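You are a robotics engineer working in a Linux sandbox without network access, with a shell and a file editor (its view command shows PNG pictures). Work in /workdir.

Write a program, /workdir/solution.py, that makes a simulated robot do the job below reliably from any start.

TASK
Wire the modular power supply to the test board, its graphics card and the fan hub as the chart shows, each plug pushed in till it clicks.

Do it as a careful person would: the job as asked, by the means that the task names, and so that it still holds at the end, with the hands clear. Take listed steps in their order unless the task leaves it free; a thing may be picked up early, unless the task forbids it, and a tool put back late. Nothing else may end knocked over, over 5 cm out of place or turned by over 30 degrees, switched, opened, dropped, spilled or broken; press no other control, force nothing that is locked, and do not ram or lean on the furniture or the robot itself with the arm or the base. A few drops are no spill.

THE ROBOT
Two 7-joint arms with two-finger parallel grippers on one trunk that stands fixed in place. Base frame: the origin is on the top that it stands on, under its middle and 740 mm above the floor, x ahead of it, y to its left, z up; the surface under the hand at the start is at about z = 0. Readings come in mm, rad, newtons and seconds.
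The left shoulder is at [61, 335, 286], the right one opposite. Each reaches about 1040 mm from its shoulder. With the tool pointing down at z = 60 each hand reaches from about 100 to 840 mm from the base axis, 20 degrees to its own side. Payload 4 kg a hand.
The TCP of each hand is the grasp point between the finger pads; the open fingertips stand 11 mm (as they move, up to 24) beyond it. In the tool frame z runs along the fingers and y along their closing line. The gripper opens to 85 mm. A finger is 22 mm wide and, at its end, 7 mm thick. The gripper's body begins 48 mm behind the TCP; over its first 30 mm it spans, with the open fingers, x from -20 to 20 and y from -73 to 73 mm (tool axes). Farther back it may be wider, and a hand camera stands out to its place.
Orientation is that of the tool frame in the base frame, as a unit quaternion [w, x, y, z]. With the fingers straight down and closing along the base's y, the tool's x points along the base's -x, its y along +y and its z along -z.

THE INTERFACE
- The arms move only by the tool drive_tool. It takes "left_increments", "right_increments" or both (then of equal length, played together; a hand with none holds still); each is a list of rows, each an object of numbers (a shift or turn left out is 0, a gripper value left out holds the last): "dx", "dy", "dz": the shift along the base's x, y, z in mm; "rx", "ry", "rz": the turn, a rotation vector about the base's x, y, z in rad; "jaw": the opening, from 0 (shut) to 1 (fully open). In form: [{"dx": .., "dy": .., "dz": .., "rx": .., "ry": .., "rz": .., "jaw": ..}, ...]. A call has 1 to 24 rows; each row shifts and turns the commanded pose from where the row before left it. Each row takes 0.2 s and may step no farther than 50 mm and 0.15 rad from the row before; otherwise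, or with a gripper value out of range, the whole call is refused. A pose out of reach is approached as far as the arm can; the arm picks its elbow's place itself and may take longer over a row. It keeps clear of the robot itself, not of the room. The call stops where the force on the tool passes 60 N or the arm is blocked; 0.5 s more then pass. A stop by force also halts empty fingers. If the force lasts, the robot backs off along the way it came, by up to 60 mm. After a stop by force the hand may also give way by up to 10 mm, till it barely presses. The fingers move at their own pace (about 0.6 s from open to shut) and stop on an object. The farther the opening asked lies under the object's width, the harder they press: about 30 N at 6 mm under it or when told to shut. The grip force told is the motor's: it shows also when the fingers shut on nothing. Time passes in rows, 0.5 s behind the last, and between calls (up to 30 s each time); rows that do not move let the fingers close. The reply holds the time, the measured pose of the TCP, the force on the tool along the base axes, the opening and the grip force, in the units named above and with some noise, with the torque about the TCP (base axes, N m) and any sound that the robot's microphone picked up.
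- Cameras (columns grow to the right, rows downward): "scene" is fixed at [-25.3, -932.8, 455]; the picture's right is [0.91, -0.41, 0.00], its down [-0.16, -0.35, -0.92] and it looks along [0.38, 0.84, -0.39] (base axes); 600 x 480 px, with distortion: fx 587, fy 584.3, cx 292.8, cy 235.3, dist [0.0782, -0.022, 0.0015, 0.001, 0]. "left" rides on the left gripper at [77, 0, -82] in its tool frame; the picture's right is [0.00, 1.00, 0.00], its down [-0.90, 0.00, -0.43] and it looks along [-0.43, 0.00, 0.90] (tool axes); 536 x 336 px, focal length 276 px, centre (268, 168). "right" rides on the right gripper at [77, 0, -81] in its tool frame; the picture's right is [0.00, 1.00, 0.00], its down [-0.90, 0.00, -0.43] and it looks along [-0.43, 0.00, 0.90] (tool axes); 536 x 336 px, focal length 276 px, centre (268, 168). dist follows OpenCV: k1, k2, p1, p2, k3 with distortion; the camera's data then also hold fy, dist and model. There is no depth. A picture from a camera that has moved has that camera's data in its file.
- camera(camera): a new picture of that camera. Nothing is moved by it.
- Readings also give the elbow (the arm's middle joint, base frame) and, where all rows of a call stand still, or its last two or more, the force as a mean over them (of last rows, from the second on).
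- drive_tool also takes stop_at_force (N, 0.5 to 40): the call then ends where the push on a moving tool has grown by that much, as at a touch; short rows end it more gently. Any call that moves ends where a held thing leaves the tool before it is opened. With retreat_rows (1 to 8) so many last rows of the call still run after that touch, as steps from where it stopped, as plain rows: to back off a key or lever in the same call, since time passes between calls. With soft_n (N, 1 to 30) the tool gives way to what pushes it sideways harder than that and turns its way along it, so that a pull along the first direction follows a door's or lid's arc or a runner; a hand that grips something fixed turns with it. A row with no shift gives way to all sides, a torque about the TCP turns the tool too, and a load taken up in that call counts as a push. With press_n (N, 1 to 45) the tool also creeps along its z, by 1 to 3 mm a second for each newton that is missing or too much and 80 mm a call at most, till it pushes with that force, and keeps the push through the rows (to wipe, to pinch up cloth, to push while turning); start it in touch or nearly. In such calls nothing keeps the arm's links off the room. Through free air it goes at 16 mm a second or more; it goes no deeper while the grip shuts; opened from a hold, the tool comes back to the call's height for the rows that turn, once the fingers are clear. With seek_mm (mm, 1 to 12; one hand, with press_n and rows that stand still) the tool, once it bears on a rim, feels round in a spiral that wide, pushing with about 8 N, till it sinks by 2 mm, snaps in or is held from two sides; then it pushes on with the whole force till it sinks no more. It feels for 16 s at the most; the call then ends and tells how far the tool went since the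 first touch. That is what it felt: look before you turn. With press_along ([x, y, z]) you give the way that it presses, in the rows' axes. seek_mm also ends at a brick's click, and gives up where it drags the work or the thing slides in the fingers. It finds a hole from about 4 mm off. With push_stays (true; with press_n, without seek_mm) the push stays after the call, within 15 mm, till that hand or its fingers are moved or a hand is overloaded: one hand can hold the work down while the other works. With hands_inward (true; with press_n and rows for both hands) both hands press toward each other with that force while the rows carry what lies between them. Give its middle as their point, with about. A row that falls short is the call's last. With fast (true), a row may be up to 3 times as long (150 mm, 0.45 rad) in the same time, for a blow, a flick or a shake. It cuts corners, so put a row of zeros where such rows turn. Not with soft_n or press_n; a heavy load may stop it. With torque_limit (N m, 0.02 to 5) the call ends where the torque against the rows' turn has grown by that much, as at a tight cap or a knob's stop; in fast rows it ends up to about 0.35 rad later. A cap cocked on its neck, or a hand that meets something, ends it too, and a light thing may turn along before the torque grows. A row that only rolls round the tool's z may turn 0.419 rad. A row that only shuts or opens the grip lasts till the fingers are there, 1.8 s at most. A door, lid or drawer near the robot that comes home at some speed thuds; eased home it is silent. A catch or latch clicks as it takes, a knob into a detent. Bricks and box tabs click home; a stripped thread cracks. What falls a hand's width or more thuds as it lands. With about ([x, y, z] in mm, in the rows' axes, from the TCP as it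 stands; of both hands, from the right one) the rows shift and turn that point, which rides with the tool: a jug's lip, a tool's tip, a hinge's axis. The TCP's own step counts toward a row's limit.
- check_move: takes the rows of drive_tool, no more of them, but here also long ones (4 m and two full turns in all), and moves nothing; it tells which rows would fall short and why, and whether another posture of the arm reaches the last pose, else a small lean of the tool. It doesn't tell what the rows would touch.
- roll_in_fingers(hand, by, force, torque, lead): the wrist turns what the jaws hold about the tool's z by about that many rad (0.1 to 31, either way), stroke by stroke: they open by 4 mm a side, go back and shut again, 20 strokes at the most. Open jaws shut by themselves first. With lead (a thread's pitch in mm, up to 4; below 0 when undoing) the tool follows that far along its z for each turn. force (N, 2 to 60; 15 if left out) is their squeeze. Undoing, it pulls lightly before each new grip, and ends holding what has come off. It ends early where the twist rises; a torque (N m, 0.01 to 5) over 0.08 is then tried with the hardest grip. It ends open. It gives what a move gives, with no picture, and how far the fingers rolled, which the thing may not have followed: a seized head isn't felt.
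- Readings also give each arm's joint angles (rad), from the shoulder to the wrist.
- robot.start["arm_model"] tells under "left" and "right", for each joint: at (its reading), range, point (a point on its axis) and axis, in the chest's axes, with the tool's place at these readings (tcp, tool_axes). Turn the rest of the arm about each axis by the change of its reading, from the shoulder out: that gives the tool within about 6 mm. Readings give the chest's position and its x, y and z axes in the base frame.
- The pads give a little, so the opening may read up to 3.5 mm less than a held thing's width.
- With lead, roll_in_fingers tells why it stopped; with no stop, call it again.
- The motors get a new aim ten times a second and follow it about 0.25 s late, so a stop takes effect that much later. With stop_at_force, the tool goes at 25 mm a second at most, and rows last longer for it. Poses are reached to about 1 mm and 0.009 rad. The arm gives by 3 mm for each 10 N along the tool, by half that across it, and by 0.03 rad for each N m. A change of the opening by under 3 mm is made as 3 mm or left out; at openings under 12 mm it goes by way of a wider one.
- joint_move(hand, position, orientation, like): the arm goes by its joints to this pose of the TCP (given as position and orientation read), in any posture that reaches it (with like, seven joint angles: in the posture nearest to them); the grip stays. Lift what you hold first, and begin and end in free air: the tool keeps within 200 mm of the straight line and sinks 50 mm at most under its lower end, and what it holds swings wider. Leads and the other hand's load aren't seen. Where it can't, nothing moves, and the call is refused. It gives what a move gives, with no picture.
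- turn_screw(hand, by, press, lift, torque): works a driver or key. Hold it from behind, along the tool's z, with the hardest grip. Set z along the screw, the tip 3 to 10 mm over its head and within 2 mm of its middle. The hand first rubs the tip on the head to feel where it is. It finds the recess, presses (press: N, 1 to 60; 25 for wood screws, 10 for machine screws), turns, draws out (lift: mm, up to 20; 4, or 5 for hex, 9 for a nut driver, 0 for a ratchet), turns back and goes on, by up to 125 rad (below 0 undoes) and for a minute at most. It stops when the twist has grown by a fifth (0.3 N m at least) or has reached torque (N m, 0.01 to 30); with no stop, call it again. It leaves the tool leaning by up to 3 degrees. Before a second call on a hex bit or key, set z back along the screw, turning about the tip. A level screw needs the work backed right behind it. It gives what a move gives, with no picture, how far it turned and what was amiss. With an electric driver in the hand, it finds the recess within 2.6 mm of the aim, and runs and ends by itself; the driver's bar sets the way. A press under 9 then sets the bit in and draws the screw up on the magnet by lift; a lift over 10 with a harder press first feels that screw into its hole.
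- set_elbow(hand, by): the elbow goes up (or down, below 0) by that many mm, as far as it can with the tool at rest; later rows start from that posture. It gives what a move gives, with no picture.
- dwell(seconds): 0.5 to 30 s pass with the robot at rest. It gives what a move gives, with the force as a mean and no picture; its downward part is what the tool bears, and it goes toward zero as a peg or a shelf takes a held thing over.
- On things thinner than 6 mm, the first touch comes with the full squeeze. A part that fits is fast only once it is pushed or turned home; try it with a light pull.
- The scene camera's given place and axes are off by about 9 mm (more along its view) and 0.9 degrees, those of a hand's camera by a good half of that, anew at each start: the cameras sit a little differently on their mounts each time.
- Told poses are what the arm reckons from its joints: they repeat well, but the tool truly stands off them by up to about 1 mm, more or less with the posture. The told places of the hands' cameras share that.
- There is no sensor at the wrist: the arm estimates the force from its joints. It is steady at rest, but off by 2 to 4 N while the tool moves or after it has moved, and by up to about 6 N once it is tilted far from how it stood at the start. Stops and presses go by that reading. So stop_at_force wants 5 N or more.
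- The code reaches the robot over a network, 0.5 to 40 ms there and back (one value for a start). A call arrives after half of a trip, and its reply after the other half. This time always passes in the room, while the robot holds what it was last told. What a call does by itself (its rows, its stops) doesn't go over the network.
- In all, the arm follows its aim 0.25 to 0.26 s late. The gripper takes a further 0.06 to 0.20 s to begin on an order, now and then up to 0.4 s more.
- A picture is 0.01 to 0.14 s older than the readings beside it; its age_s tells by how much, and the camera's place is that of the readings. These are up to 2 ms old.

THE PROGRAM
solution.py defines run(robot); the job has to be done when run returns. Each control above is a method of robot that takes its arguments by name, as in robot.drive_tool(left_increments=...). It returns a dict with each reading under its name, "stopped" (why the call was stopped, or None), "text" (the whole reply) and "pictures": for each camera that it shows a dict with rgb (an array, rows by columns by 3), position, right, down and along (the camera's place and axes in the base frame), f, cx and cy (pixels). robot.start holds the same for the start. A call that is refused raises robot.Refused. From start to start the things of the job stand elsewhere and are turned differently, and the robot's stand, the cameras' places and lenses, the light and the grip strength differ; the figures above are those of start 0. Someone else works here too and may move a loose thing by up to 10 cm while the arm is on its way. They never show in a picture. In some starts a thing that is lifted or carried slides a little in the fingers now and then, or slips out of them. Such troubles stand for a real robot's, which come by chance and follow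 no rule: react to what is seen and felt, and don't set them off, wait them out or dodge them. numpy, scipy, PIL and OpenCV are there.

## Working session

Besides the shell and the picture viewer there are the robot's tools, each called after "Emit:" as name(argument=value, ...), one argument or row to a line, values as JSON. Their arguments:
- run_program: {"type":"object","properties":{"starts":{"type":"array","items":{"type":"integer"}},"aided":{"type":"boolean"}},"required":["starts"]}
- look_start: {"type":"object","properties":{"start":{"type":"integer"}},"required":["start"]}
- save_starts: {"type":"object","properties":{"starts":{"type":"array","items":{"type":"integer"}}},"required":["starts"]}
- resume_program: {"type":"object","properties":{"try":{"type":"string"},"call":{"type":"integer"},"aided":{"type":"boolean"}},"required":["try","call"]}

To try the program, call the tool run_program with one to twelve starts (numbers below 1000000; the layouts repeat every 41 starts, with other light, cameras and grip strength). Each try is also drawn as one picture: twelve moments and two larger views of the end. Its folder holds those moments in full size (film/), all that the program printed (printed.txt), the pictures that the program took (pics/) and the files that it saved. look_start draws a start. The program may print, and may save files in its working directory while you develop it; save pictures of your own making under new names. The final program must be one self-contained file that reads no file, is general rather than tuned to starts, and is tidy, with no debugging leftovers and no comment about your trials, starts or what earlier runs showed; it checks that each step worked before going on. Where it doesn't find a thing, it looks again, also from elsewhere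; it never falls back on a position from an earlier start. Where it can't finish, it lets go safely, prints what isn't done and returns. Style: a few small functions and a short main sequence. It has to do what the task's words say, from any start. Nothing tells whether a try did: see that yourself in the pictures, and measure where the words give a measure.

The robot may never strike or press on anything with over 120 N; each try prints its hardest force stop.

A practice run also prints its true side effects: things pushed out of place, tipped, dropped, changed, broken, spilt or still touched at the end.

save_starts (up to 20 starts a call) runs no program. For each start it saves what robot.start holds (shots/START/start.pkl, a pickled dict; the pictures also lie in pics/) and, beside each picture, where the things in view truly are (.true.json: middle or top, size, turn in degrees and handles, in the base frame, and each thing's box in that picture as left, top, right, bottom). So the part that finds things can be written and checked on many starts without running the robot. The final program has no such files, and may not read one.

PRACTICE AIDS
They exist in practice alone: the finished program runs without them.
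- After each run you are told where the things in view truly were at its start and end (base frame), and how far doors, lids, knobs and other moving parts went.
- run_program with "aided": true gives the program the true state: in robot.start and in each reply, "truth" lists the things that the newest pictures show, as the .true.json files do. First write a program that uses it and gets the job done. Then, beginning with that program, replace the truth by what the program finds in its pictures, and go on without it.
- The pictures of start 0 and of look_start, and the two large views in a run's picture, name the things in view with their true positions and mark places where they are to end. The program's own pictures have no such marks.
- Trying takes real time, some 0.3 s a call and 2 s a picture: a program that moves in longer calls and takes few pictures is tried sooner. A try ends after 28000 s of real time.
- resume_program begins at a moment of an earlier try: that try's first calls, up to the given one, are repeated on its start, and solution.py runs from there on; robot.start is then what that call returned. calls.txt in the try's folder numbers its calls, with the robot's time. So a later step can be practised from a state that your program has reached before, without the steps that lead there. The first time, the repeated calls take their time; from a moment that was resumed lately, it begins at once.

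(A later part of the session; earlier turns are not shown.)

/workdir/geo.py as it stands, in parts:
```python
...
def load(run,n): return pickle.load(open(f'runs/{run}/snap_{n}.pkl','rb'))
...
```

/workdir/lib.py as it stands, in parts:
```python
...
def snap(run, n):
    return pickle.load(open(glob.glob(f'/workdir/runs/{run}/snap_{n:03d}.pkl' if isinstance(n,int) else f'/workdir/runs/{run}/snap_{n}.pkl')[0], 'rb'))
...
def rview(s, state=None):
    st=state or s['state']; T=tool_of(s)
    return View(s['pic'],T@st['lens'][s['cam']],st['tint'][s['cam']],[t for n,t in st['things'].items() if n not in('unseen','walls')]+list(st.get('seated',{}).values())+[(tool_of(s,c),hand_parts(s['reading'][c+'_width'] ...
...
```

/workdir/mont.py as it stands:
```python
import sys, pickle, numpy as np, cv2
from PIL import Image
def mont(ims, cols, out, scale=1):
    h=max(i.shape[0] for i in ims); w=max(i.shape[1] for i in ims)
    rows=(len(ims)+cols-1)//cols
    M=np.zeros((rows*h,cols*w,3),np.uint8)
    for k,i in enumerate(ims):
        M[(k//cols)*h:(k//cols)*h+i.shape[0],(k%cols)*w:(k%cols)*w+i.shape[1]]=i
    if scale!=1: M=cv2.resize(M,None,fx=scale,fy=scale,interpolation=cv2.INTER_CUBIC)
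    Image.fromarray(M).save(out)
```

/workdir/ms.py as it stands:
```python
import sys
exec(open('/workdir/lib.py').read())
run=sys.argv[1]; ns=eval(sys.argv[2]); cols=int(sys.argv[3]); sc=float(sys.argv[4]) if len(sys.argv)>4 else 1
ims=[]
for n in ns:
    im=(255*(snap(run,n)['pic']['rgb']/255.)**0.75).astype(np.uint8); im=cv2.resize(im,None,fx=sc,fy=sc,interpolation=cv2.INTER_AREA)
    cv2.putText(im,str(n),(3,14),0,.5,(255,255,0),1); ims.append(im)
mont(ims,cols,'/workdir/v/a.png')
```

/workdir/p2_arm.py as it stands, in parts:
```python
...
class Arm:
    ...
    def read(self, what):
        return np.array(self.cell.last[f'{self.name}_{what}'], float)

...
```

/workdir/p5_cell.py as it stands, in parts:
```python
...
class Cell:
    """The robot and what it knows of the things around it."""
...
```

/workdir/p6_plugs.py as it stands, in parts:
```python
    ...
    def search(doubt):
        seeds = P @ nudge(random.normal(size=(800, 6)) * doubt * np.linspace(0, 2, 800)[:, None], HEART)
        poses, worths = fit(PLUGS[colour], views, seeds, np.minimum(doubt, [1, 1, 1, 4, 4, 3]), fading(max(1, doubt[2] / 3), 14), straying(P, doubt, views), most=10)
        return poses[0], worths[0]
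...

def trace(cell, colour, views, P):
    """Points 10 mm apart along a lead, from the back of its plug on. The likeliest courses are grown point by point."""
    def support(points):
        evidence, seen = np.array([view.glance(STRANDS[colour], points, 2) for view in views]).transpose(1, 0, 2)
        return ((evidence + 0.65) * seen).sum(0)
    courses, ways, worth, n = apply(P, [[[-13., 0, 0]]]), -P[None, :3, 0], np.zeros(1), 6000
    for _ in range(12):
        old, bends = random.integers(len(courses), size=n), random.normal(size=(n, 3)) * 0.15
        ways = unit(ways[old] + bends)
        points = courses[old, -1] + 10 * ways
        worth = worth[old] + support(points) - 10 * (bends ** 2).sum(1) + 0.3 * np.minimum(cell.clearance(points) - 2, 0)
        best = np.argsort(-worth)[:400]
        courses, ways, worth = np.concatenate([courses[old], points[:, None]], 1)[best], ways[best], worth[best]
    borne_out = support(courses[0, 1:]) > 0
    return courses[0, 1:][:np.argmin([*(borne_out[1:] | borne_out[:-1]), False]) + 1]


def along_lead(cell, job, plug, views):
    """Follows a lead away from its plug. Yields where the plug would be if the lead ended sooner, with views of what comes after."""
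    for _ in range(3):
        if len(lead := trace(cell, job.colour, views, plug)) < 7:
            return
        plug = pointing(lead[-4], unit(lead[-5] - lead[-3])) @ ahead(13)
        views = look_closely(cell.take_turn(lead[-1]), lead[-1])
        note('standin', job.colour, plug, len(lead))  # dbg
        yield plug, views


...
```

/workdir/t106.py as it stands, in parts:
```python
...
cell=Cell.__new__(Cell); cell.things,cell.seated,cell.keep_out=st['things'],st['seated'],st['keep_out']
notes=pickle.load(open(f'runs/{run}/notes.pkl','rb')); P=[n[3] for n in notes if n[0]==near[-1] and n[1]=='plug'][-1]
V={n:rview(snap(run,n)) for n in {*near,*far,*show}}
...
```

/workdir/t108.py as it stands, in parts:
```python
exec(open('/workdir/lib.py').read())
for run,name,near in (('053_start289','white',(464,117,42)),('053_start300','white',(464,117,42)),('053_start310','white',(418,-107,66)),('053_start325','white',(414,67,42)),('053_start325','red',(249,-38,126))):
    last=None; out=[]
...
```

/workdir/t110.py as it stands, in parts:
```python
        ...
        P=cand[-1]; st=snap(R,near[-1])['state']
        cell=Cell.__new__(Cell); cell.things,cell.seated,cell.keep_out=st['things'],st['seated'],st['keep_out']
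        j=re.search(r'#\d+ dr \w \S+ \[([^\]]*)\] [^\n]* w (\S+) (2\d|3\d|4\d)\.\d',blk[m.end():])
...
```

```bash
cd /workdir && cat > t111.py <<'EOF'
exec(open('/workdir/lib.py').read())
new=trace
src=open('bak/c14/p6_plugs.py').read(); exec(src[src.index('def trace('):src.index('def along_lead')]); old=trace
for run,colour,near in (('054_start330','red',[24,25,26,27]),('053_start300','red',[480,481]),('053_start300','white',[286,287])):
    st=snap(run,near[-1])['state']
    cell=Cell.__new__(Cell); cell.things,cell.seated,cell.keep_out=st['things'],st['seated'],st['keep_out']
    notes=pickle.load(open(f'runs/{run}/notes.pkl','rb')); P=[n[3] for n in notes if n[0]==near[-1] and n[1]=='plug'][0]
    V=[rview(snap(run,n)) for n in near]
    for f in (old,new):
        t=time.time(); l=f(cell,colour,V,P); print(run,f is new,len(l),l[::2].round().astype(int).tolist(),round(time.time()-t,1))
EOF
python3 t111.py; python3 ms.py 054_start330 "[22,23,24,25,26,27]" 3 0.8
```

```text
054_start330 False 1 [[358, 159, 30]] 0.2
054_start330 True 1 [[358, 160, 30]] 0.2
053_start300 False 12 [[356, 184, 20], [369, 175, 33], [380, 167, 47], [390, 158, 62], [400, 148, 76], [409, 137, 91]] 0.2
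053_start300 True 12 [[356, 184, 20], [371, 175, 29], [383, 167, 43], [390, 159, 60], [396, 151, 77], [403, 143, 95]] 0.2
053_start300 False 12 [[382, -74, 25], [373, -82, 42], [369, -88, 60], [367, -92, 80], [364, -96, 99], [361, -99, 119]] 0.2
053_start300 True 10 [[381, -75, 24], [367, -88, 29], [354, -103, 27], [342, -118, 19], [335, -133, 10]] 0.2
```

View /workdir/v/a.png

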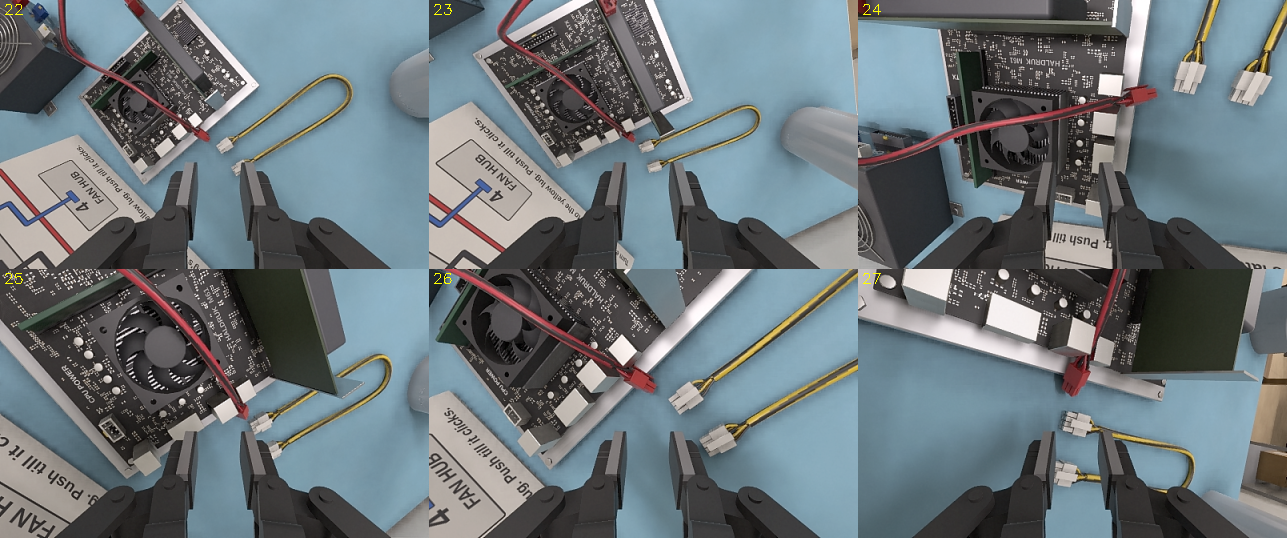

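```bash
cd /workdir && mkdir -p bak/c15 && cp p*.py solution.py bak/c15/ && head -c 600 solution.py && tail -22 solution.py
```

```text
"""Wires the modular power supply to the test board, its graphics card and the fan hub.

Lengths are in mm. A plug's frame has x along its nose, z towards its latch and its origin on the front of its body.
A socket's frame is that of the plug seated in it.
"""
import itertools
from contextlib import suppress
from types import SimpleNamespace as Record

import cv2
import numpy as np
from numpy.linalg import inv, norm
from scipy.optimize import least_squares
from scipy.spatial.transform import Rotation as Rot

random = np.random.default_rng(0)
UP = (0, 0, 1)


class Trouble(Exception):
    """A         check_seats(cell, [job, mate], 2)
        free_hands(cell, job)
    elif cell.done(mate) and not cell.done(job) and job.failures + 2 * job.vain_searches >= 6 and max(job.attempts, mate.attempts) < ATTEMPTS - 2:
        attempt(cell, lift_clear, mate, jobs)
        if not cell.done(mate):
            job.failures, job.vain_searches, job.near = 0, 0, mate.near


def run(robot):
    cell, jobs = Cell(robot), []
    for colour, fixture in WIRING:
        home = np.array([330., 300 if colour in ('white', 'red') else -300, 0])
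        jobs.append(Record(colour=colour, fixture=fixture, home=home, near=home, tried=[], laid=[], attempts=0, failures=0, vain_searches=0, since=0, checked=False))
    try:
        survey(cell)
        while due := [job for job in jobs if not cell.done(job) and job.attempts < ATTEMPTS]:
            work_on(cell, max(due, key=lambda job: job.since), jobs)
    except Trouble as trouble:
        print(trouble)
    for job in jobs:
        if not cell.done(job):
            print(f'Not done: the {job.colour} plug is not in the {job.fixture}.')
```

Emit:
run_program(
  starts=[40,414,415,416,417,418,419,420,421,422,423,424],
  aided=false,
)

```text
start 40: the program ran to its end; ended at 1977 s after 1012 calls; force stops 0; side effects: none; picture: runs/055_start40/film.png
truly, at the start (base frame, mm): twenty-four-pin power lead middle [294.0, -319.0, 6.0]; black twenty-four-pin plug middle [347.0, -230.0, 7.0], turned -55.0 degrees; black twenty-four-pin plug middle [396.0, -301.0, 7.0], turned -55.0 degrees; eight-pin power lead middle [302.0, 259.0, 4.0]; white eight-pin plug middle [416.0, 287.0, 7.0], turned -89.0 degrees; white eight-pin plug middle [417.0, 235.0, 7.0], turned -89.0 degrees; six-pin power lead middle [314.0, 366.0, 4.0]; red six-pin plug middle [423.0, 379.0, 7.0], turned -97.0 degrees; red six-pin plug middle [417.0, 329.0, 7.0], turned -97.0 degrees; four-pin power lead middle [239.0, -529.0, 3.0]; blue four-pin plug middle [303.0, -459.0, 7.0], turned -59.0 degrees; blue four-pin plug middle [331.0, -505.0, 7.0], turned -59.0 degrees; wiring chart middle [567.0, 208.0, 133.0], turned -88.0 degrees
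truly, at the end (base frame, mm): twenty-four-pin power lead middle [315.0, -26.0, 72.0]; black twenty-four-pin plug middle [368.0, -107.0, 33.0], turned -90.0 degrees; black twenty-four-pin plug middle [347.0, -7.0, 42.0], turned -180.0 degrees; eight-pin power lead middle [333.0, 13.0, 70.0]; white eight-pin plug middle [369.0, -107.0, 65.0], turned -90.0 degrees; white eight-pin plug middle [414.0, 117.0, 42.0], turned -89.0 degrees; six-pin power lead middle [305.0, -73.0, 104.0]; red six-pin plug middle [369.0, -183.0, 66.0], turned -90.0 degrees; red six-pin plug middle [249.0, 12.0, 127.0], turned 90.0 degrees; four-pin power lead middle [246.0, -146.0, 43.0]; blue four-pin plug middle [369.0, -183.0, 31.0], turned -90.0 degrees; blue four-pin plug middle [229.0, -143.0, 36.0], turned -90.0 degrees

start 414: the program ran to its end; ended at 2108 s after 1059 calls; force stops 0; side effects: none; picture: runs/055_start414/film.png
truly, at the start (base frame, mm): twenty-four-pin power lead middle [243.0, -254.0, 6.0]; black twenty-four-pin plug middle [346.0, -262.0, 7.0], turned -119.0 degrees; black twenty-four-pin plug middle [305.0, -338.0, 7.0], turned -119.0 degrees; eight-pin power lead middle [226.0, 225.0, 4.0]; white eight-pin plug middle [342.0, 237.0, 7.0], turned -97.0 degrees; white eight-pin plug middle [336.0, 185.0, 7.0], turned -97.0 degrees; six-pin power lead middle [236.0, 353.0, 4.0]; red six-pin plug middle [345.0, 358.0, 7.0], turned -100.0 degrees; red six-pin plug middle [336.0, 309.0, 7.0], turned -100.0 degrees; four-pin power lead middle [448.0, -310.0, 3.0]; blue four-pin plug middle [539.0, -282.0, 7.0], turned -89.0 degrees; blue four-pin plug middle [540.0, -336.0, 7.0], turned -89.0 degrees; wiring chart middle [599.0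, 257.0, 133.0], turned -89.0 degrees
truly, at the end (base frame, mm): twenty-four-pin power lead middle [349.0, -39.0, 67.0]; black twenty-four-pin plug middle [418.0, -107.0, 32.0], turned -91.0 degrees; black twenty-four-pin plug middle [397.0, -7.0, 42.0], turned -180.0 degrees; eight-pin power lead middle [418.0, -28.0, 67.0]; white eight-pin plug middle [464.0, 116.0, 42.0], turned -90.0 degrees; white eight-pin plug middle [418.0, -107.0, 65.0], turned -90.0 degrees; six-pin power lead middle [345.0, -66.0, 110.0]; red six-pin plug middle [419.0, -183.0, 66.0], turned -90.0 degrees; red six-pin plug middle [300.0, 12.0, 126.0], turned 91.0 degrees; four-pin power lead middle [290.0, -160.0, 44.0]; blue four-pin plug middle [419.0, -183.0, 32.0], turned -90.0 degrees; blue four-pin plug middle [279.0, -143.0, 36.0], turned -90.0 degrees
white plug, power supply: the jaws missed the plug
white plug, power supply: the plug must be taken anew

start 415: the program ran to its end; ended at 2213 s after 1228 calls; force stops 0; side effects: none; picture: runs/055_start415/film.png
truly, at the start (base frame, mm): twenty-four-pin power lead middle [216.0, -209.0, 13.0]; black twenty-four-pin plug middle [319.0, -207.0, 9.0], turned -115.0 degrees; black twenty-four-pin plug middle [282.0, -292.0, 7.0], turned -116.0 degrees; eight-pin power lead middle [216.0, 224.0, 4.0]; white eight-pin plug middle [333.0, 231.0, 7.0], turned -99.0 degrees; white eight-pin plug middle [325.0, 180.0, 7.0], turned -99.0 degrees; six-pin power lead middle [200.0, 317.0, 4.0]; red six-pin plug middle [310.0, 319.0, 7.0], turned -102.0 degrees; red six-pin plug middle [299.0, 270.0, 7.0], turned -102.0 degrees; four-pin power lead middle [413.0, -376.0, 3.0]; blue four-pin plug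 middle [507.0, -392.0, 7.0], turned -116.0 degrees; blue four-pin plug middle [483.0, -440.0, 7.0], turned -116.0 degrees; wiring chart middle [548.0, 147.0, 133.0], turned -90.0 degrees
truly, at the end (base frame, mm): twenty-four-pin power lead middle [306.0, -79.0, 62.0]; black twenty-four-pin plug middle [368.0, -156.0, 32.0], turned -93.0 degrees; black twenty-four-pin plug middle [347.0, -57.0, 42.0], turned 180.0 degrees; eight-pin power lead middle [327.0, -35.0, 78.0]; white eight-pin plug middle [369.0, -157.0, 66.0], turned -90.0 degrees; white eight-pin plug middle [414.0, 67.0, 42.0], turned -89.0 degrees; six-pin power lead middle [287.0, -119.0, 110.0]; red six-pin plug middle [369.0, -233.0, 66.0], turned -90.0 degrees; red six-pin plug middle [248.0, -38.0, 126.0], turned 90.0 degrees; four-pin power lead middle [239.0, -210.0, 44.0]; blue four-pin plug middle [369.0, -233.0, 32.0], turned -90.0 degrees; blue four-pin plug middle [228.0, -193.0, 36.0], turned -90.0 degrees
black plug, test board: the plug has turned in the fingers
black plug, test board: the plug did not find the socket

start 416: the program ran to its end; ended at 1835 s after 990 calls; force stops 0; side effects: none; picture: runs/055_start416/film.png
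truly, at the start (base frame, mm): twenty-four-pin power lead middle [309.0, -234.0, 6.0]; black twenty-four-pin plug middle [412.0, -233.0, 7.0], turned -114.0 degrees; black twenty-four-pin plug middle [378.0, -312.0, 7.0], turned -114.0 degrees; eight-pin power lead middle [256.0, 274.0, 4.0]; white eight-pin plug middle [360.0, 327.0, 7.0], turned -76.0 degrees; white eight-pin plug middle [373.0, 277.0, 7.0], turned -76.0 degrees; six-pin power lead middle [337.0, 379.0, 4.0]; red six-pin plug middle [441.0, 382.0, 7.0], turned -91.0 degrees; red six-pin plug middle [440.0, 332.0, 7.0], turned -91.0 degrees; four-pin power lead middle [343.0, -366.0, 3.0]; blue four-pin plug middle [440.0, -345.0, 7.0], turned -109.0 degrees; blue four-pin plug middle [422.0, -396.0, 7.0], turned -109.0 degrees; wiring chart middle [622.0, 265.0, 133.0], turned -94.0 degrees
truly, at the end (base frame, mm): twenty-four-pin power lead middle [357.0, 24.0, 58.0]; black twenty-four-pin plug middle [419.0, -57.0, 32.0], turned -91.0 degrees; black twenty-four-pin plug middle [397.0, 44.0, 42.0], turned -180.0 degrees; eight-pin power lead middle [381.0, 66.0, 79.0]; white eight-pin plug middle [419.0, -57.0, 66.0], turned -90.0 degrees; white eight-pin plug middle [463.0, 167.0, 42.0], turned -90.0 degrees; six-pin power lead middle [357.0, -28.0, 104.0]; red six-pin plug middle [418.0, -134.0, 66.0], turned -86.0 degrees; red six-pin plug middle [299.0, 63.0, 126.0], turned 91.0 degrees; four-pin power lead middle [293.0, -120.0, 42.0]; blue four-pin plug middle [418.0, -133.0, 32.0], turned -91.0 degrees; blue four-pin plug middle [280.0, -93.0, 36.0], turned -90.0 degrees; red seal ring middle [156.0, -750.0, 15.0], turned -90.0 degrees

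start 417: the program ran to its end; ended at 1635 s after 828 calls; force stops 1, the hardest at 83 N; side effects: none; picture: runs/055_start417/film.png
truly, at the start (base frame, mm): twenty-four-pin power lead middle [235.0, -265.0, 6.0]; black twenty-four-pin plug middle [336.0, -246.0, 7.0], turned -104.0 degrees; black twenty-four-pin plug middle [316.0, -330.0, 7.0], turned -104.0 degrees; eight-pin power lead middle [214.0, 249.0, 4.0]; white eight-pin plug middle [330.0, 267.0, 7.0], turned -94.0 degrees; white eight-pin plug middle [326.0, 215.0, 7.0], turned -94.0 degrees; six-pin power lead middle [327.0, 314.0, 4.0]; red six-pin plug middle [431.0, 303.0, 7.0], turned -100.0 degrees; red six-pin plug middle [422.0, 254.0, 7.0], turned -100.0 degrees; four-pin power lead middle [284.0, -428.0, 3.0]; blue four-pin plug middle [376.0, -454.0, 7.0], turned -122.0 degrees; blue four-pin plug middle [347.0, -500.0, 7.0], turned -122.0 degrees; wiring chart middle [571.0, 191.0, 133.0], turned -91.0 degrees
truly, at the end (base frame, mm): twenty-four-pin power lead middle [311.0, -27.0, 59.0]; black twenty-four-pin plug middle [368.0, -107.0, 32.0], turned -91.0 degrees; black twenty-four-pin plug middle [347.0, -7.0, 42.0], turned -180.0 degrees; eight-pin power lead middle [330.0, 14.0, 72.0]; white eight-pin plug middle [369.0, -107.0, 65.0], turned -89.0 degrees; white eight-pin plug middle [414.0, 117.0, 42.0], turned -89.0 degrees; six-pin power lead middle [303.0, -65.0, 105.0]; red six-pin plug middle [368.0, -183.0, 66.0], turned -90.0 degrees; red six-pin plug middle [250.0, 13.0, 127.0], turned 90.0 degrees; four-pin power lead middle [244.0, -146.0, 44.0]; blue four-pin plug middle [369.0, -183.0, 32.0], turned -90.0 degrees; blue four-pin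 plug middle [228.0, -143.0, 36.0], turned -90.0 degrees

start 418: the program ran to its end; ended at 2298 s after 1157 calls; force stops 0; side effects: none; picture: runs/055_start418/film.png
truly, at the start (base frame, mm): twenty-four-pin power lead middle [287.0, -305.0, 6.0]; black twenty-four-pin plug middle [386.0, -274.0, 7.0], turned -97.0 degrees; black twenty-four-pin plug middle [375.0, -360.0, 7.0], turned -97.0 degrees; eight-pin power lead middle [250.0, 229.0, 4.0]; white eight-pin plug middle [366.0, 247.0, 7.0], turned -94.0 degrees; white eight-pin plug middle [362.0, 195.0, 7.0], turned -94.0 degrees; six-pin power lead middle [268.0, 345.0, 4.0]; red six-pin plug middle [339.0, 428.0, 7.0], turned -53.0 degrees; red six-pin plug middle [369.0, 388.0, 7.0], turned -53.0 degrees; four-pin power lead middle [429.0, -378.0, 3.0]; blue four-pin plug middle [474.0, -290.0, 7.0], turned -52.0 degrees; blue four-pin plug middle [507.0, -333.0, 7.0], turned -52.0 degrees; wiring chart middle [619.0, 184.0, 133.0], turned -89.0 degrees
truly, at the end (base frame, mm): twenty-four-pin power lead middle [351.0, -38.0, 72.0]; black twenty-four-pin plug middle [418.0, -107.0, 32.0], turned -91.0 degrees; black twenty-four-pin plug middle [397.0, -6.0, 42.0], turned -180.0 degrees; eight-pin power lead middle [416.0, -10.0, 70.0]; white eight-pin plug middle [463.0, 117.0, 42.0], turned -90.0 degrees; white eight-pin plug middle [419.0, -107.0, 66.0], turned -90.0 degrees; six-pin power lead middle [348.0, -69.0, 104.0]; red six-pin plug middle [419.0, -183.0, 65.0], turned -90.0 degrees; red six-pin plug middle [300.0, 12.0, 126.0], turned 90.0 degrees; four-pin power lead middle [292.0, -162.0, 46.0]; blue four-pin plug middle [419.0, -183.0, 32.0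], turned -90.0 degrees; blue four-pin plug middle [280.0, -143.0, 36.0], turned -90.0 degrees
white plug, test board: the plug slipped out of the fingers
red plug, power supply: the plug must be taken anew
red plug, power supply: the plug must be taken anew
red plug, power supply: something is in the way of the fingers
red plug, power supply: the plug must be taken anew

start 419: the program ran to its end; ended at 1980 s after 983 calls; force stops 0; side effects: none; picture: runs/055_start419/film.png
truly, at the start (base frame, mm): twenty-four-pin power lead middle [194.0, -415.0, 6.0]; black twenty-four-pin plug middle [298.0, -410.0, 7.0], turned -63.0 degrees; eight-pin power lead middle [120.0, 172.0, 6.0]; white eight-pin plug middle [228.0, 219.0, 8.0], turned -79.0 degrees; white eight-pin plug middle [237.0, 171.0, 7.0], turned -78.0 degrees; six-pin power lead middle [252.0, 222.0, 4.0]; red six-pin plug middle [341.0, 285.0, 7.0], turned -68.0 degrees; red six-pin plug middle [361.0, 239.0, 7.0], turned -68.0 degrees; four-pin power lead middle [330.0, -517.0, 3.0]; blue four-pin plug middle [421.0, -487.0, 7.0], turned -88.0 degrees; blue four-pin plug middle [423.0, -541.0, 7.0], turned -88.0 degrees; wiring chart middle [517.0, 139.0, 133.0], turned -94.0 degrees
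truly, at the end (base frame, mm): twenty-four-pin power lead middle [246.0, -92.0, 66.0]; black twenty-four-pin plug middle [318.0, -157.0, 32.0], turned -92.0 degrees; black twenty-four-pin plug middle [297.0, -57.0, 42.0], turned -180.0 degrees; eight-pin power lead middle [285.0, -41.0, 88.0]; white eight-pin plug middle [319.0, -157.0, 66.0], turned -89.0 degrees; white eight-pin plug middle [364.0, 67.0, 42.0], turned -89.0 degrees; six-pin power lead middle [247.0, -128.0, 112.0]; red six-pin plug middle [319.0, -233.0, 66.0], turned -89.0 degrees; red six-pin plug middle [199.0, -38.0, 126.0], turned 91.0 degrees; four-pin power lead middle [204.0, -187.0, 34.0]; blue four-pin plug middle [318.0, -233.0, 32.0], turned -90.0 degrees; blue four-pin plug middle [179.0, -193.0, 36.0], turned -90.0 degrees
white plug, power supply: the plug must be taken anew
red plug, power supply: the plug has turned in the fingers

start 420: the program ran to its end; ended at 1700 s after 867 calls; force stops 0; side effects: none; picture: runs/055_start420/film.png
truly, at the start (base frame, mm): twenty-four-pin power lead middle [310.0, -333.0, 6.0]; black twenty-four-pin plug middle [379.0, -256.0, 7.0], turned -66.0 degrees; black twenty-four-pin plug middle [414.0, -334.0, 7.0], turned -66.0 degrees; eight-pin power lead middle [243.0, 220.0, 4.0]; white eight-pin plug middle [350.0, 267.0, 7.0], turned -79.0 degrees; white eight-pin plug middle [360.0, 216.0, 7.0], turned -79.0 degrees; six-pin power lead middle [218.0, 382.0, 4.0]; red six-pin plug middle [327.0, 375.0, 7.0], turned -107.0 degrees; red six-pin plug middle [313.0, 327.0, 7.0], turned -107.0 degrees; four-pin power lead middle [268.0, -455.0, 3.0]; blue four-pin plug middle [363.0, -448.0, 7.0], turned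 -102.0 degrees; blue four-pin plug middle [352.0, -501.0, 7.0], turned -102.0 degrees; wiring chart middle [605.0, 217.0, 133.0], turned -88.0 degrees
truly, at the end (base frame, mm): twenty-four-pin power lead middle [361.0, -28.0, 62.0]; black twenty-four-pin plug middle [418.0, -107.0, 32.0], turned -91.0 degrees; black twenty-four-pin plug middle [397.0, -7.0, 42.0], turned 180.0 degrees; eight-pin power lead middle [379.0, 15.0, 72.0]; white eight-pin plug middle [419.0, -107.0, 65.0], turned -90.0 degrees; white eight-pin plug middle [463.0, 117.0, 42.0], turned -90.0 degrees; six-pin power lead middle [335.0, -99.0, 108.0]; red six-pin plug middle [419.0, -183.0, 66.0], turned -91.0 degrees; red six-pin plug middle [299.0, 12.0, 126.0], turned 91.0 degrees; four-pin power lead middle [295.0, -146.0, 44.0]; blue four-pin plug middle [419.0, -183.0, 32.0], turned -91.0 degrees; blue four-pin plug middle [279.0, -143.0, 36.0], turned -90.0 degrees
red plug, power supply: the plug must be taken anew

start 421: the program ran to its end; ended at 4046 s after 2087 calls; force stops 0; side effects: none; picture: runs/055_start421/film.png
truly, at the start (base frame, mm): twenty-four-pin power lead middle [262.0, -321.0, 6.0]; black twenty-four-pin plug middle [340.0, -253.0, 7.0], turned -73.0 degrees; black twenty-four-pin plug middle [364.0, -335.0, 7.0], turned -73.0 degrees; eight-pin power lead middle [216.0, 244.0, 4.0]; white eight-pin plug middle [325.0, 287.0, 7.0], turned -81.0 degrees; white eight-pin plug middle [333.0, 236.0, 7.0], turned -81.0 degrees; six-pin power lead middle [352.0, 313.0, 4.0]; red six-pin plug middle [434.0, 346.0, 7.0], turned -54.0 degrees; red six-pin plug middle [463.0, 306.0, 7.0], turned -54.0 degrees; four-pin power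 lead middle [395.0, -387.0, 3.0]; blue four-pin plug middle [487.0, -355.0, 7.0], turned -93.0 degrees; blue four-pin plug middle [484.0, -409.0, 7.0], turned -93.0 degrees; wiring chart middle [639.0, 235.0, 133.0], turned -91.0 degrees
truly, at the end (base frame, mm): twenty-four-pin power lead middle [350.0, -38.0, 68.0]; black twenty-four-pin plug middle [418.0, -107.0, 32.0], turned -92.0 degrees; black twenty-four-pin plug middle [397.0, -7.0, 42.0], turned 180.0 degrees; eight-pin power lead middle [382.0, 10.0, 93.0]; white eight-pin plug middle [418.0, -107.0, 67.0], turned -89.0 degrees; white eight-pin plug middle [463.0, 117.0, 42.0], turned -90.0 degrees; six-pin power lead middle [338.0, 83.0, 81.0]; red six-pin plug middle [299.0, 12.0, 126.0], turned 91.0 degrees; four-pin power lead middle [290.0, -164.0, 45.0]; blue four-pin plug middle [419.0, -183.0, 32.0], turned -91.0 degrees; blue four-pin plug middle [279.0, -143.0, 36.0], turned -90.0 degrees
red plug, power supply: the plug slipped out of the fingers
red plug, power supply: no loose plug was found that a hand can get at
red plug, power supply: something is in the way of the fingers
red plug, power supply: no loose plug was found that a hand can get at
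red plug, test board: something is in the way of the fingers
red plug, power supply: the plug is no longer there
red plug, test board: the jaws missed the plug
red plug, test board: the jaws missed the plug
red plug, power supply: the jaws missed the plug
red plug, power supply: the jaws missed the plug
red plug, power supply: the jaws missed the plug
red plug, power supply: the jaws missed the plug
red plug, power supply: the jaws missed the plug
red plug, power supply: the jaws missed the plug
red plug, power supply: the jaws missed the plug
Not done: the red plug is not in the power supply.

start 422: the program ran to its end; ended at 1817 s after 938 calls; force stops 0; side effects: none; picture: runs/055_start422/film.png
truly, at the start (base frame, mm): twenty-four-pin power lead middle [209.0, -324.0, 8.0]; black twenty-four-pin plug middle [302.0, -273.0, 7.0], turned -89.0 degrees; black twenty-four-pin plug middle [304.0, -359.0, 7.0], turned -89.0 degrees; eight-pin power lead middle [218.0, 149.0, 4.0]; white eight-pin plug middle [333.0, 168.0, 7.0], turned -94.0 degrees; white eight-pin plug middle [330.0, 116.0, 7.0], turned -94.0 degrees; six-pin power lead middle [120.0, 232.0, 4.0]; red six-pin plug middle [228.0, 252.0, 7.0], turned -92.0 degrees; red six-pin plug middle [226.0, 202.0, 7.0], turned -92.0 degrees; four-pin power lead middle [359.0, -431.0, 3.0]; blue four-pin plug middle [455.0, -441.0, 7.0], turned -117.0 degrees; blue four-pin plug middle [431.0, -490.0, 7.0], turned -117.0 degrees; wiring chart middle [521.0, 175.0, 133.0], turned -87.0 degrees
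truly, at the end (base frame, mm): twenty-four-pin power lead middle [249.0, -149.0, 79.0]; black twenty-four-pin plug middle [318.0, -207.0, 32.0], turned -91.0 degrees; eight-pin power lead middle [277.0, -95.0, 103.0]; white eight-pin plug middle [319.0, -207.0, 67.0], turned -90.0 degrees; six-pin power lead middle [227.0, -171.0, 122.0]; red six-pin plug middle [319.0, -283.0, 66.0], turned -90.0 degrees; red six-pin plug middle [199.0, -88.0, 126.0], turned 91.0 degrees; four-pin power lead middle [191.0, -263.0, 46.0]; blue four-pin plug middle [319.0, -283.0, 32.0], turned -90.0 degrees; blue four-pin plug middle [179.0, -243.0, 36.0], turned -90.0 degrees
black plug, test board: the plug must be taken anew

start 423: the program ran to its end; ended at 3644 s after 1895 calls; force stops 1, the hardest at 81 N; side effects: none; picture: runs/055_start423/film.png
truly, at the start (base frame, mm): twenty-four-pin power lead middle [354.0, -301.0, 6.0]; black twenty-four-pin plug middle [454.0, -271.0, 7.0], turned -98.0 degrees; black twenty-four-pin plug middle [442.0, -357.0, 7.0], turned -98.0 degrees; eight-pin power lead middle [285.0, 211.0, 4.0]; white eight-pin plug middle [398.0, 241.0, 7.0], turned -88.0 degrees; white eight-pin plug middle [400.0, 189.0, 7.0], turned -88.0 degrees; six-pin power lead middle [278.0, 353.0, 4.0]; red six-pin plug middle [382.0, 389.0, 7.0], turned -84.0 degrees; red six-pin plug middle [387.0, 339.0, 7.0], turned -84.0 degrees; four-pin power lead middle [478.0, -365.0, 3.0]; blue four-pin plug middle [541.0, -307.0, 7.0], turned -109.0 degrees; blue four-pin plug middle [523.0, -358.0, 7.0], turned -109.0 degrees; wiring chart middle [608.0, 243.0, 133.0], turned -85.0 degrees
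truly, at the end (base frame, mm): twenty-four-pin power lead middle [272.0, -139.0, 32.0]; black twenty-four-pin plug middle [207.0, -91.0, 19.0], turned -109.0 degrees; black twenty-four-pin plug middle [416.0, -108.0, 31.0], turned -85.0 degrees; eight-pin power lead middle [416.0, -9.0, 64.0]; white eight-pin plug middle [464.0, 117.0, 42.0], turned -91.0 degrees; white eight-pin plug middle [419.0, -107.0, 66.0], turned -91.0 degrees; six-pin power lead middle [319.0, -77.0, 98.0]; red six-pin plug middle [419.0, -183.0, 66.0], turned -91.0 degrees; red six-pin plug middle [299.0, 13.0, 126.0], turned 90.0 degrees; four-pin power lead middle [298.0, -190.0, 45.0]; blue four-pin plug middle [419.0, -183.0, 31.0], turned -90.0 degrees; blue four-pin plug middle [278.0, -143.0, 36.0], turned -90.0 degrees
black plug, test board: the plug must be taken anew
black plug, test board: the plug must be taken anew
black plug, test board: the plug must be taken anew
black plug, test board: the plug must be taken anew
black plug, test board: the plug must be taken anew
black plug, test board: something is in the way of the fingers
black plug, test board: the plug did not click
black plug, test board: the plug must be taken anew
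black plug, test board: no loose plug was found that a hand can get at
black plug, test board: the jaws missed the plug
black plug, test board: no loose plug was found that a hand can get at
black plug, test board: the jaws missed the plug
Not done: the black plug is not in the test board.

start 424: the program ran to its end; ended at 1708 s after 887 calls; force stops 0; side effects: none; picture: runs/055_start424/film.png
truly, at the start (base frame, mm): twenty-four-pin power lead middle [293.0, -353.0, 6.0]; black twenty-four-pin plug middle [341.0, -261.0, 7.0], turned -52.0 degrees; black twenty-four-pin plug middle [394.0, -330.0, 7.0], turned -52.0 degrees; eight-pin power lead middle [304.0, 304.0, 8.0]; white eight-pin plug middle [404.0, 256.0, 7.0], turned -129.0 degrees; white eight-pin plug middle [395.0, 230.0, 7.0], turned -119.0 degrees; six-pin power lead middle [263.0, 337.0, 4.0]; red six-pin plug middle [363.0, 382.0, 7.0], turned -80.0 degrees; red six-pin plug middle [371.0, 342.0, 7.0], turned -73.0 degrees; four-pin power lead middle [459.0, -361.0, 3.0]; blue four-pin plug middle [550.0, -323.0, 7.0], turned -95.0 degrees; blue four-pin plug middle [546.0, -377.0, 7.0], turned -95.0 degrees; wiring chart middle [592.0, 204.0, 133.0], turned -84.0 degrees
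truly, at the end (base frame, mm): twenty-four-pin power lead middle [371.0, -24.0, 69.0]; black twenty-four-pin plug middle [419.0, -107.0, 33.0], turned -90.0 degrees; black twenty-four-pin plug middle [397.0, -6.0, 42.0], turned -180.0 degrees; eight-pin power lead middle [386.0, 11.0, 65.0]; white eight-pin plug middle [419.0, -107.0, 66.0], turned -91.0 degrees; white eight-pin plug middle [465.0, 117.0, 42.0], turned -90.0 degrees; six-pin power lead middle [331.0, -55.0, 114.0]; red six-pin plug middle [418.0, -182.0, 66.0], turned -93.0 degrees; red six-pin plug middle [299.0, 13.0, 126.0], turned 89.0 degrees; four-pin power lead middle [290.0, -169.0, 45.0]; blue four-pin plug middle [419.0, -183.0, 32.0], turned -90.0 degrees; blue four-pin plug middle [279.0, -143.0, 36.0], turned -90.0 degrees
```

```bash
cd /workdir; ls runs/055_start421 runs/055_start421/pics | head -20; ls runs/055_start421/pics | wc -l; sed -n 100,112p runs/055_start421/calls.txt | cut -c1-250; cat runs/055_start421/pics/$(ls runs/055_start421/pics | grep json | sed -n 30p) | head -c 900; df -h /workdir | tail -1
```

```text
runs/055_start421:
calls.txt
film
film.png
pics
printed.txt
solution.py

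runs/055_start421/pics:
000_left.json
000_left.png
000_right.json
000_right.png
000_scene.json
000_scene.png
003_left.json
003_left.png
005_left.json
005_left.png
009_left.json
688
100 168.5 s camera
101 170.0 s joint_move
102 171.7 s joint_move
103 173.4 s joint_move
104 174.7 s joint_move
105 174.7 s camera
106 178.3 s joint_move
107 179.9 s joint_move
108 181.4 s joint_move
109 181.4 s camera
110 183.7 s joint_move
111 185.8 s joint_move
112 185.8 s camera
{"position": [293.7, -165.3, 192.9], "right": [0.7111, 0.6424, 0.2857], "down": [0.6719, -0.7406, -0.007], "along": [0.2071, 0.1969, -0.9583], "f": 276.3, "cx": 268.0, "cy": 168.0, "age_s": 0.082}/dev/vda        252G   14G   68G  18% /
```

View /workdir/runs/055_start421/film.png

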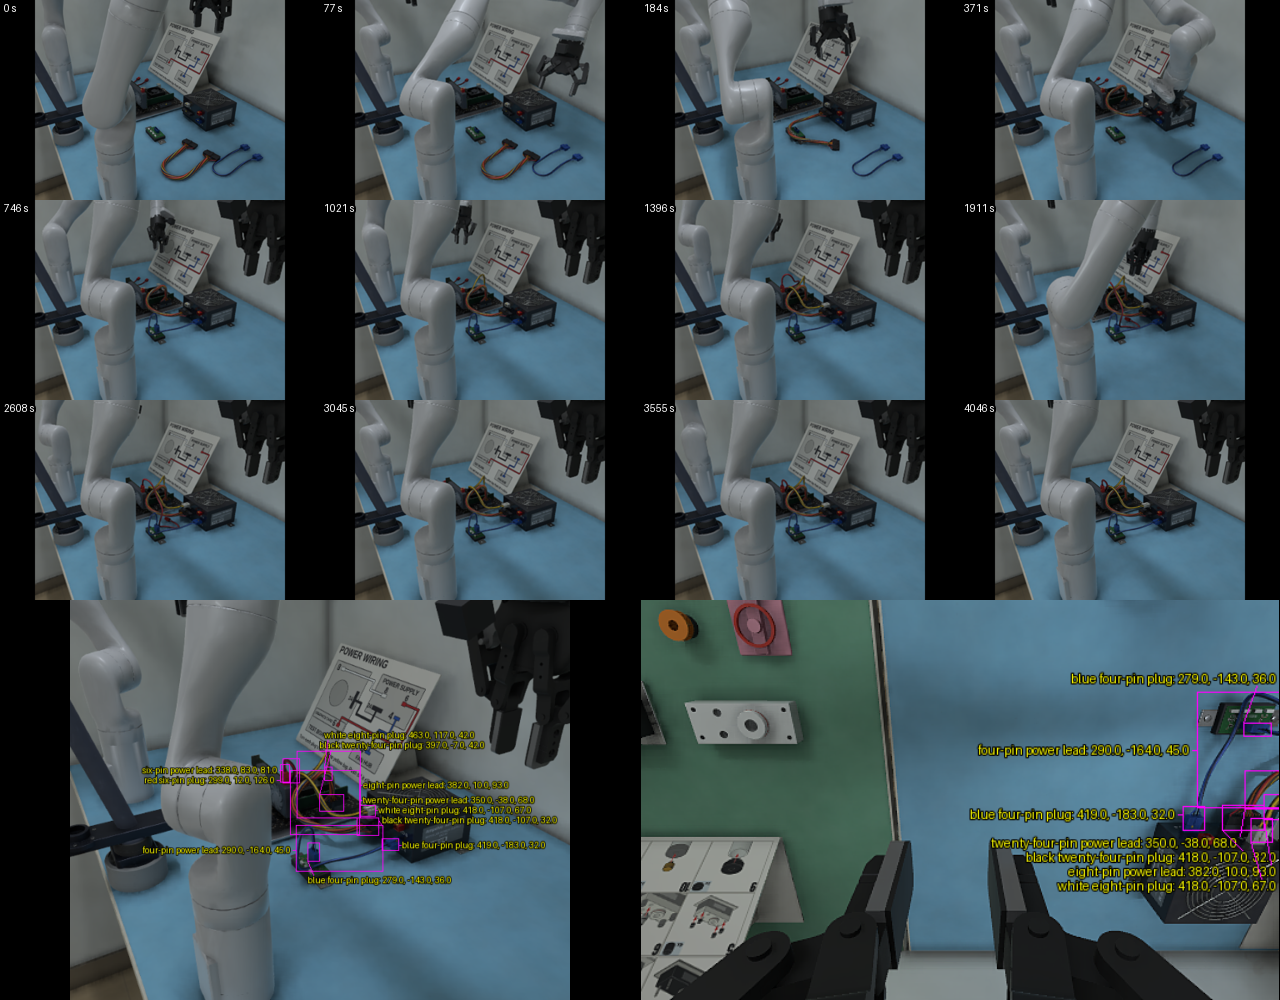

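View /workdir/runs/055_start423/film.png

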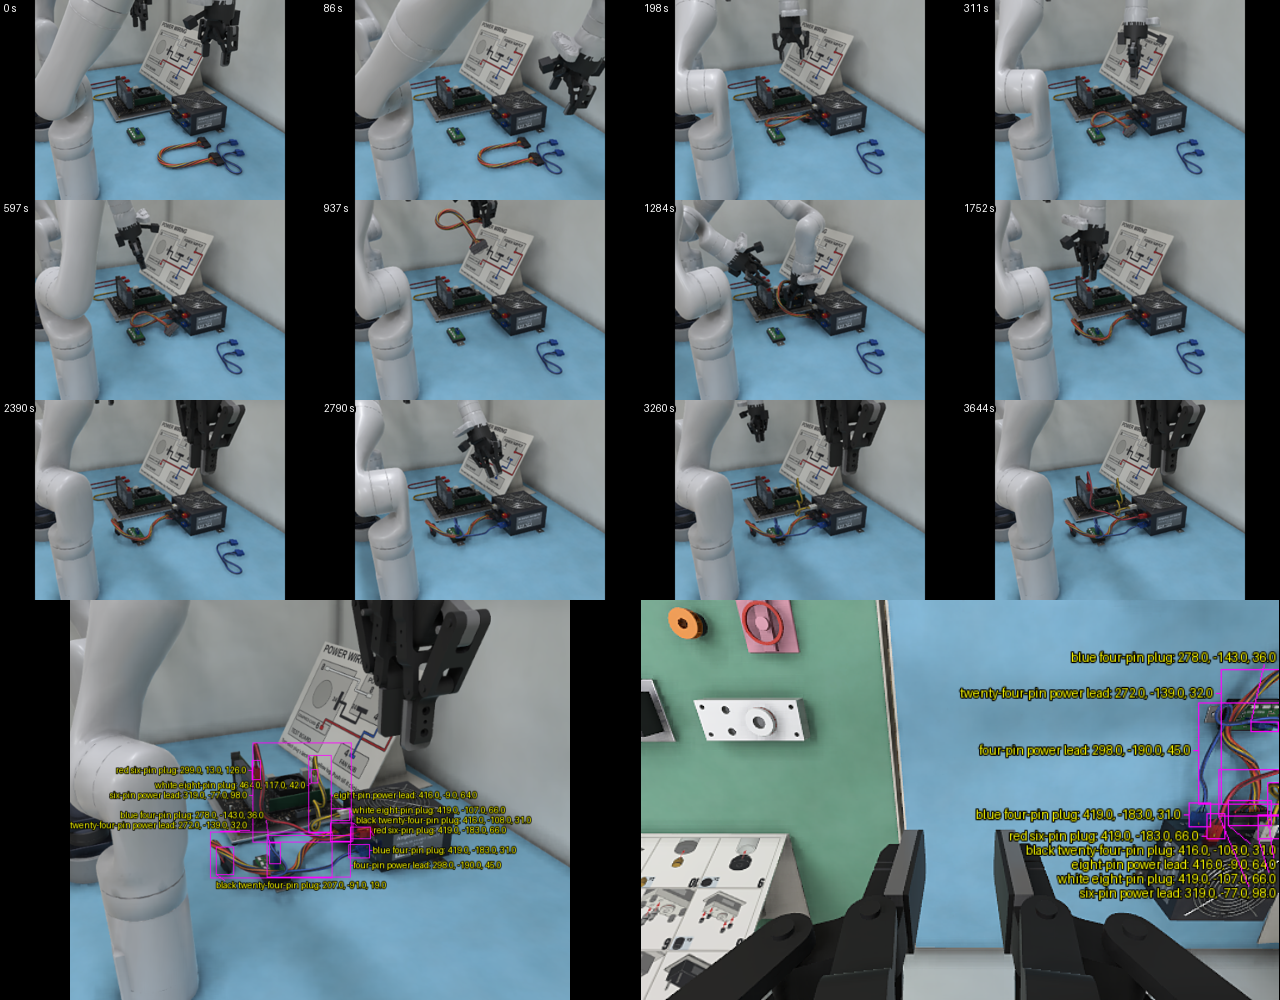

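```bash
cd /workdir && cat > mp.py <<'EOF'
# mp.py RUN from to step cols scale : montage of program pictures by call number
import sys,glob,re,cv2,numpy as np
from PIL import Image
from mont import mont
run=sys.argv[1]; fs=sorted((int(re.search(r'pics/(\d+)_',f).group(1)),f) for f in glob.glob(f'runs/{run}/pics/*.png') if 'scene' not in f)
if sys.argv[2].startswith('['): sel=[x for x in fs if x[0] in eval(sys.argv[2])]; cols,sc=int(sys.argv[3]),float(sys.argv[4])
else: a,b,st,cols=map(int,sys.argv[2:6]); sc=float(sys.argv[6]); sel=[x for x in fs if a<=x[0]<=b][::st]
ims=[]
for n,f in sel:
    im=(255*(np.array(Image.open(f).convert('RGB'))/255.)**0.75).astype(np.uint8); im=cv2.resize(im,None,fx=sc,fy=sc,interpolation=cv2.INTER_AREA)
    cv2.putText(im,str(n)+f[f.rindex('_')+1],(3,14),0,.5,(255,255,0),1); ims.append(im)
print([n for n,f in sel]); mont(ims,cols,'/workdir/v/a.png')
EOF
ls runs/055_start421/pics | grep png | sort -n | tail -3; python3 mp.py 055_start421 1880 2100 1 5 0.55
```

```text
2144_left.png
2149_left.png
2156_left.png
[1884, 1897, 1901, 1907, 1910, 1914, 1919, 1924, 1929, 1936, 1949, 1952, 1957, 1960, 1964, 1969, 1974, 1979, 1986, 2001, 2006, 2013, 2016, 2020, 2025, 2030, 2035, 2042, 2055, 2062, 2070, 2073, 2077, 2082, 2087, 2092, 2098]
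```

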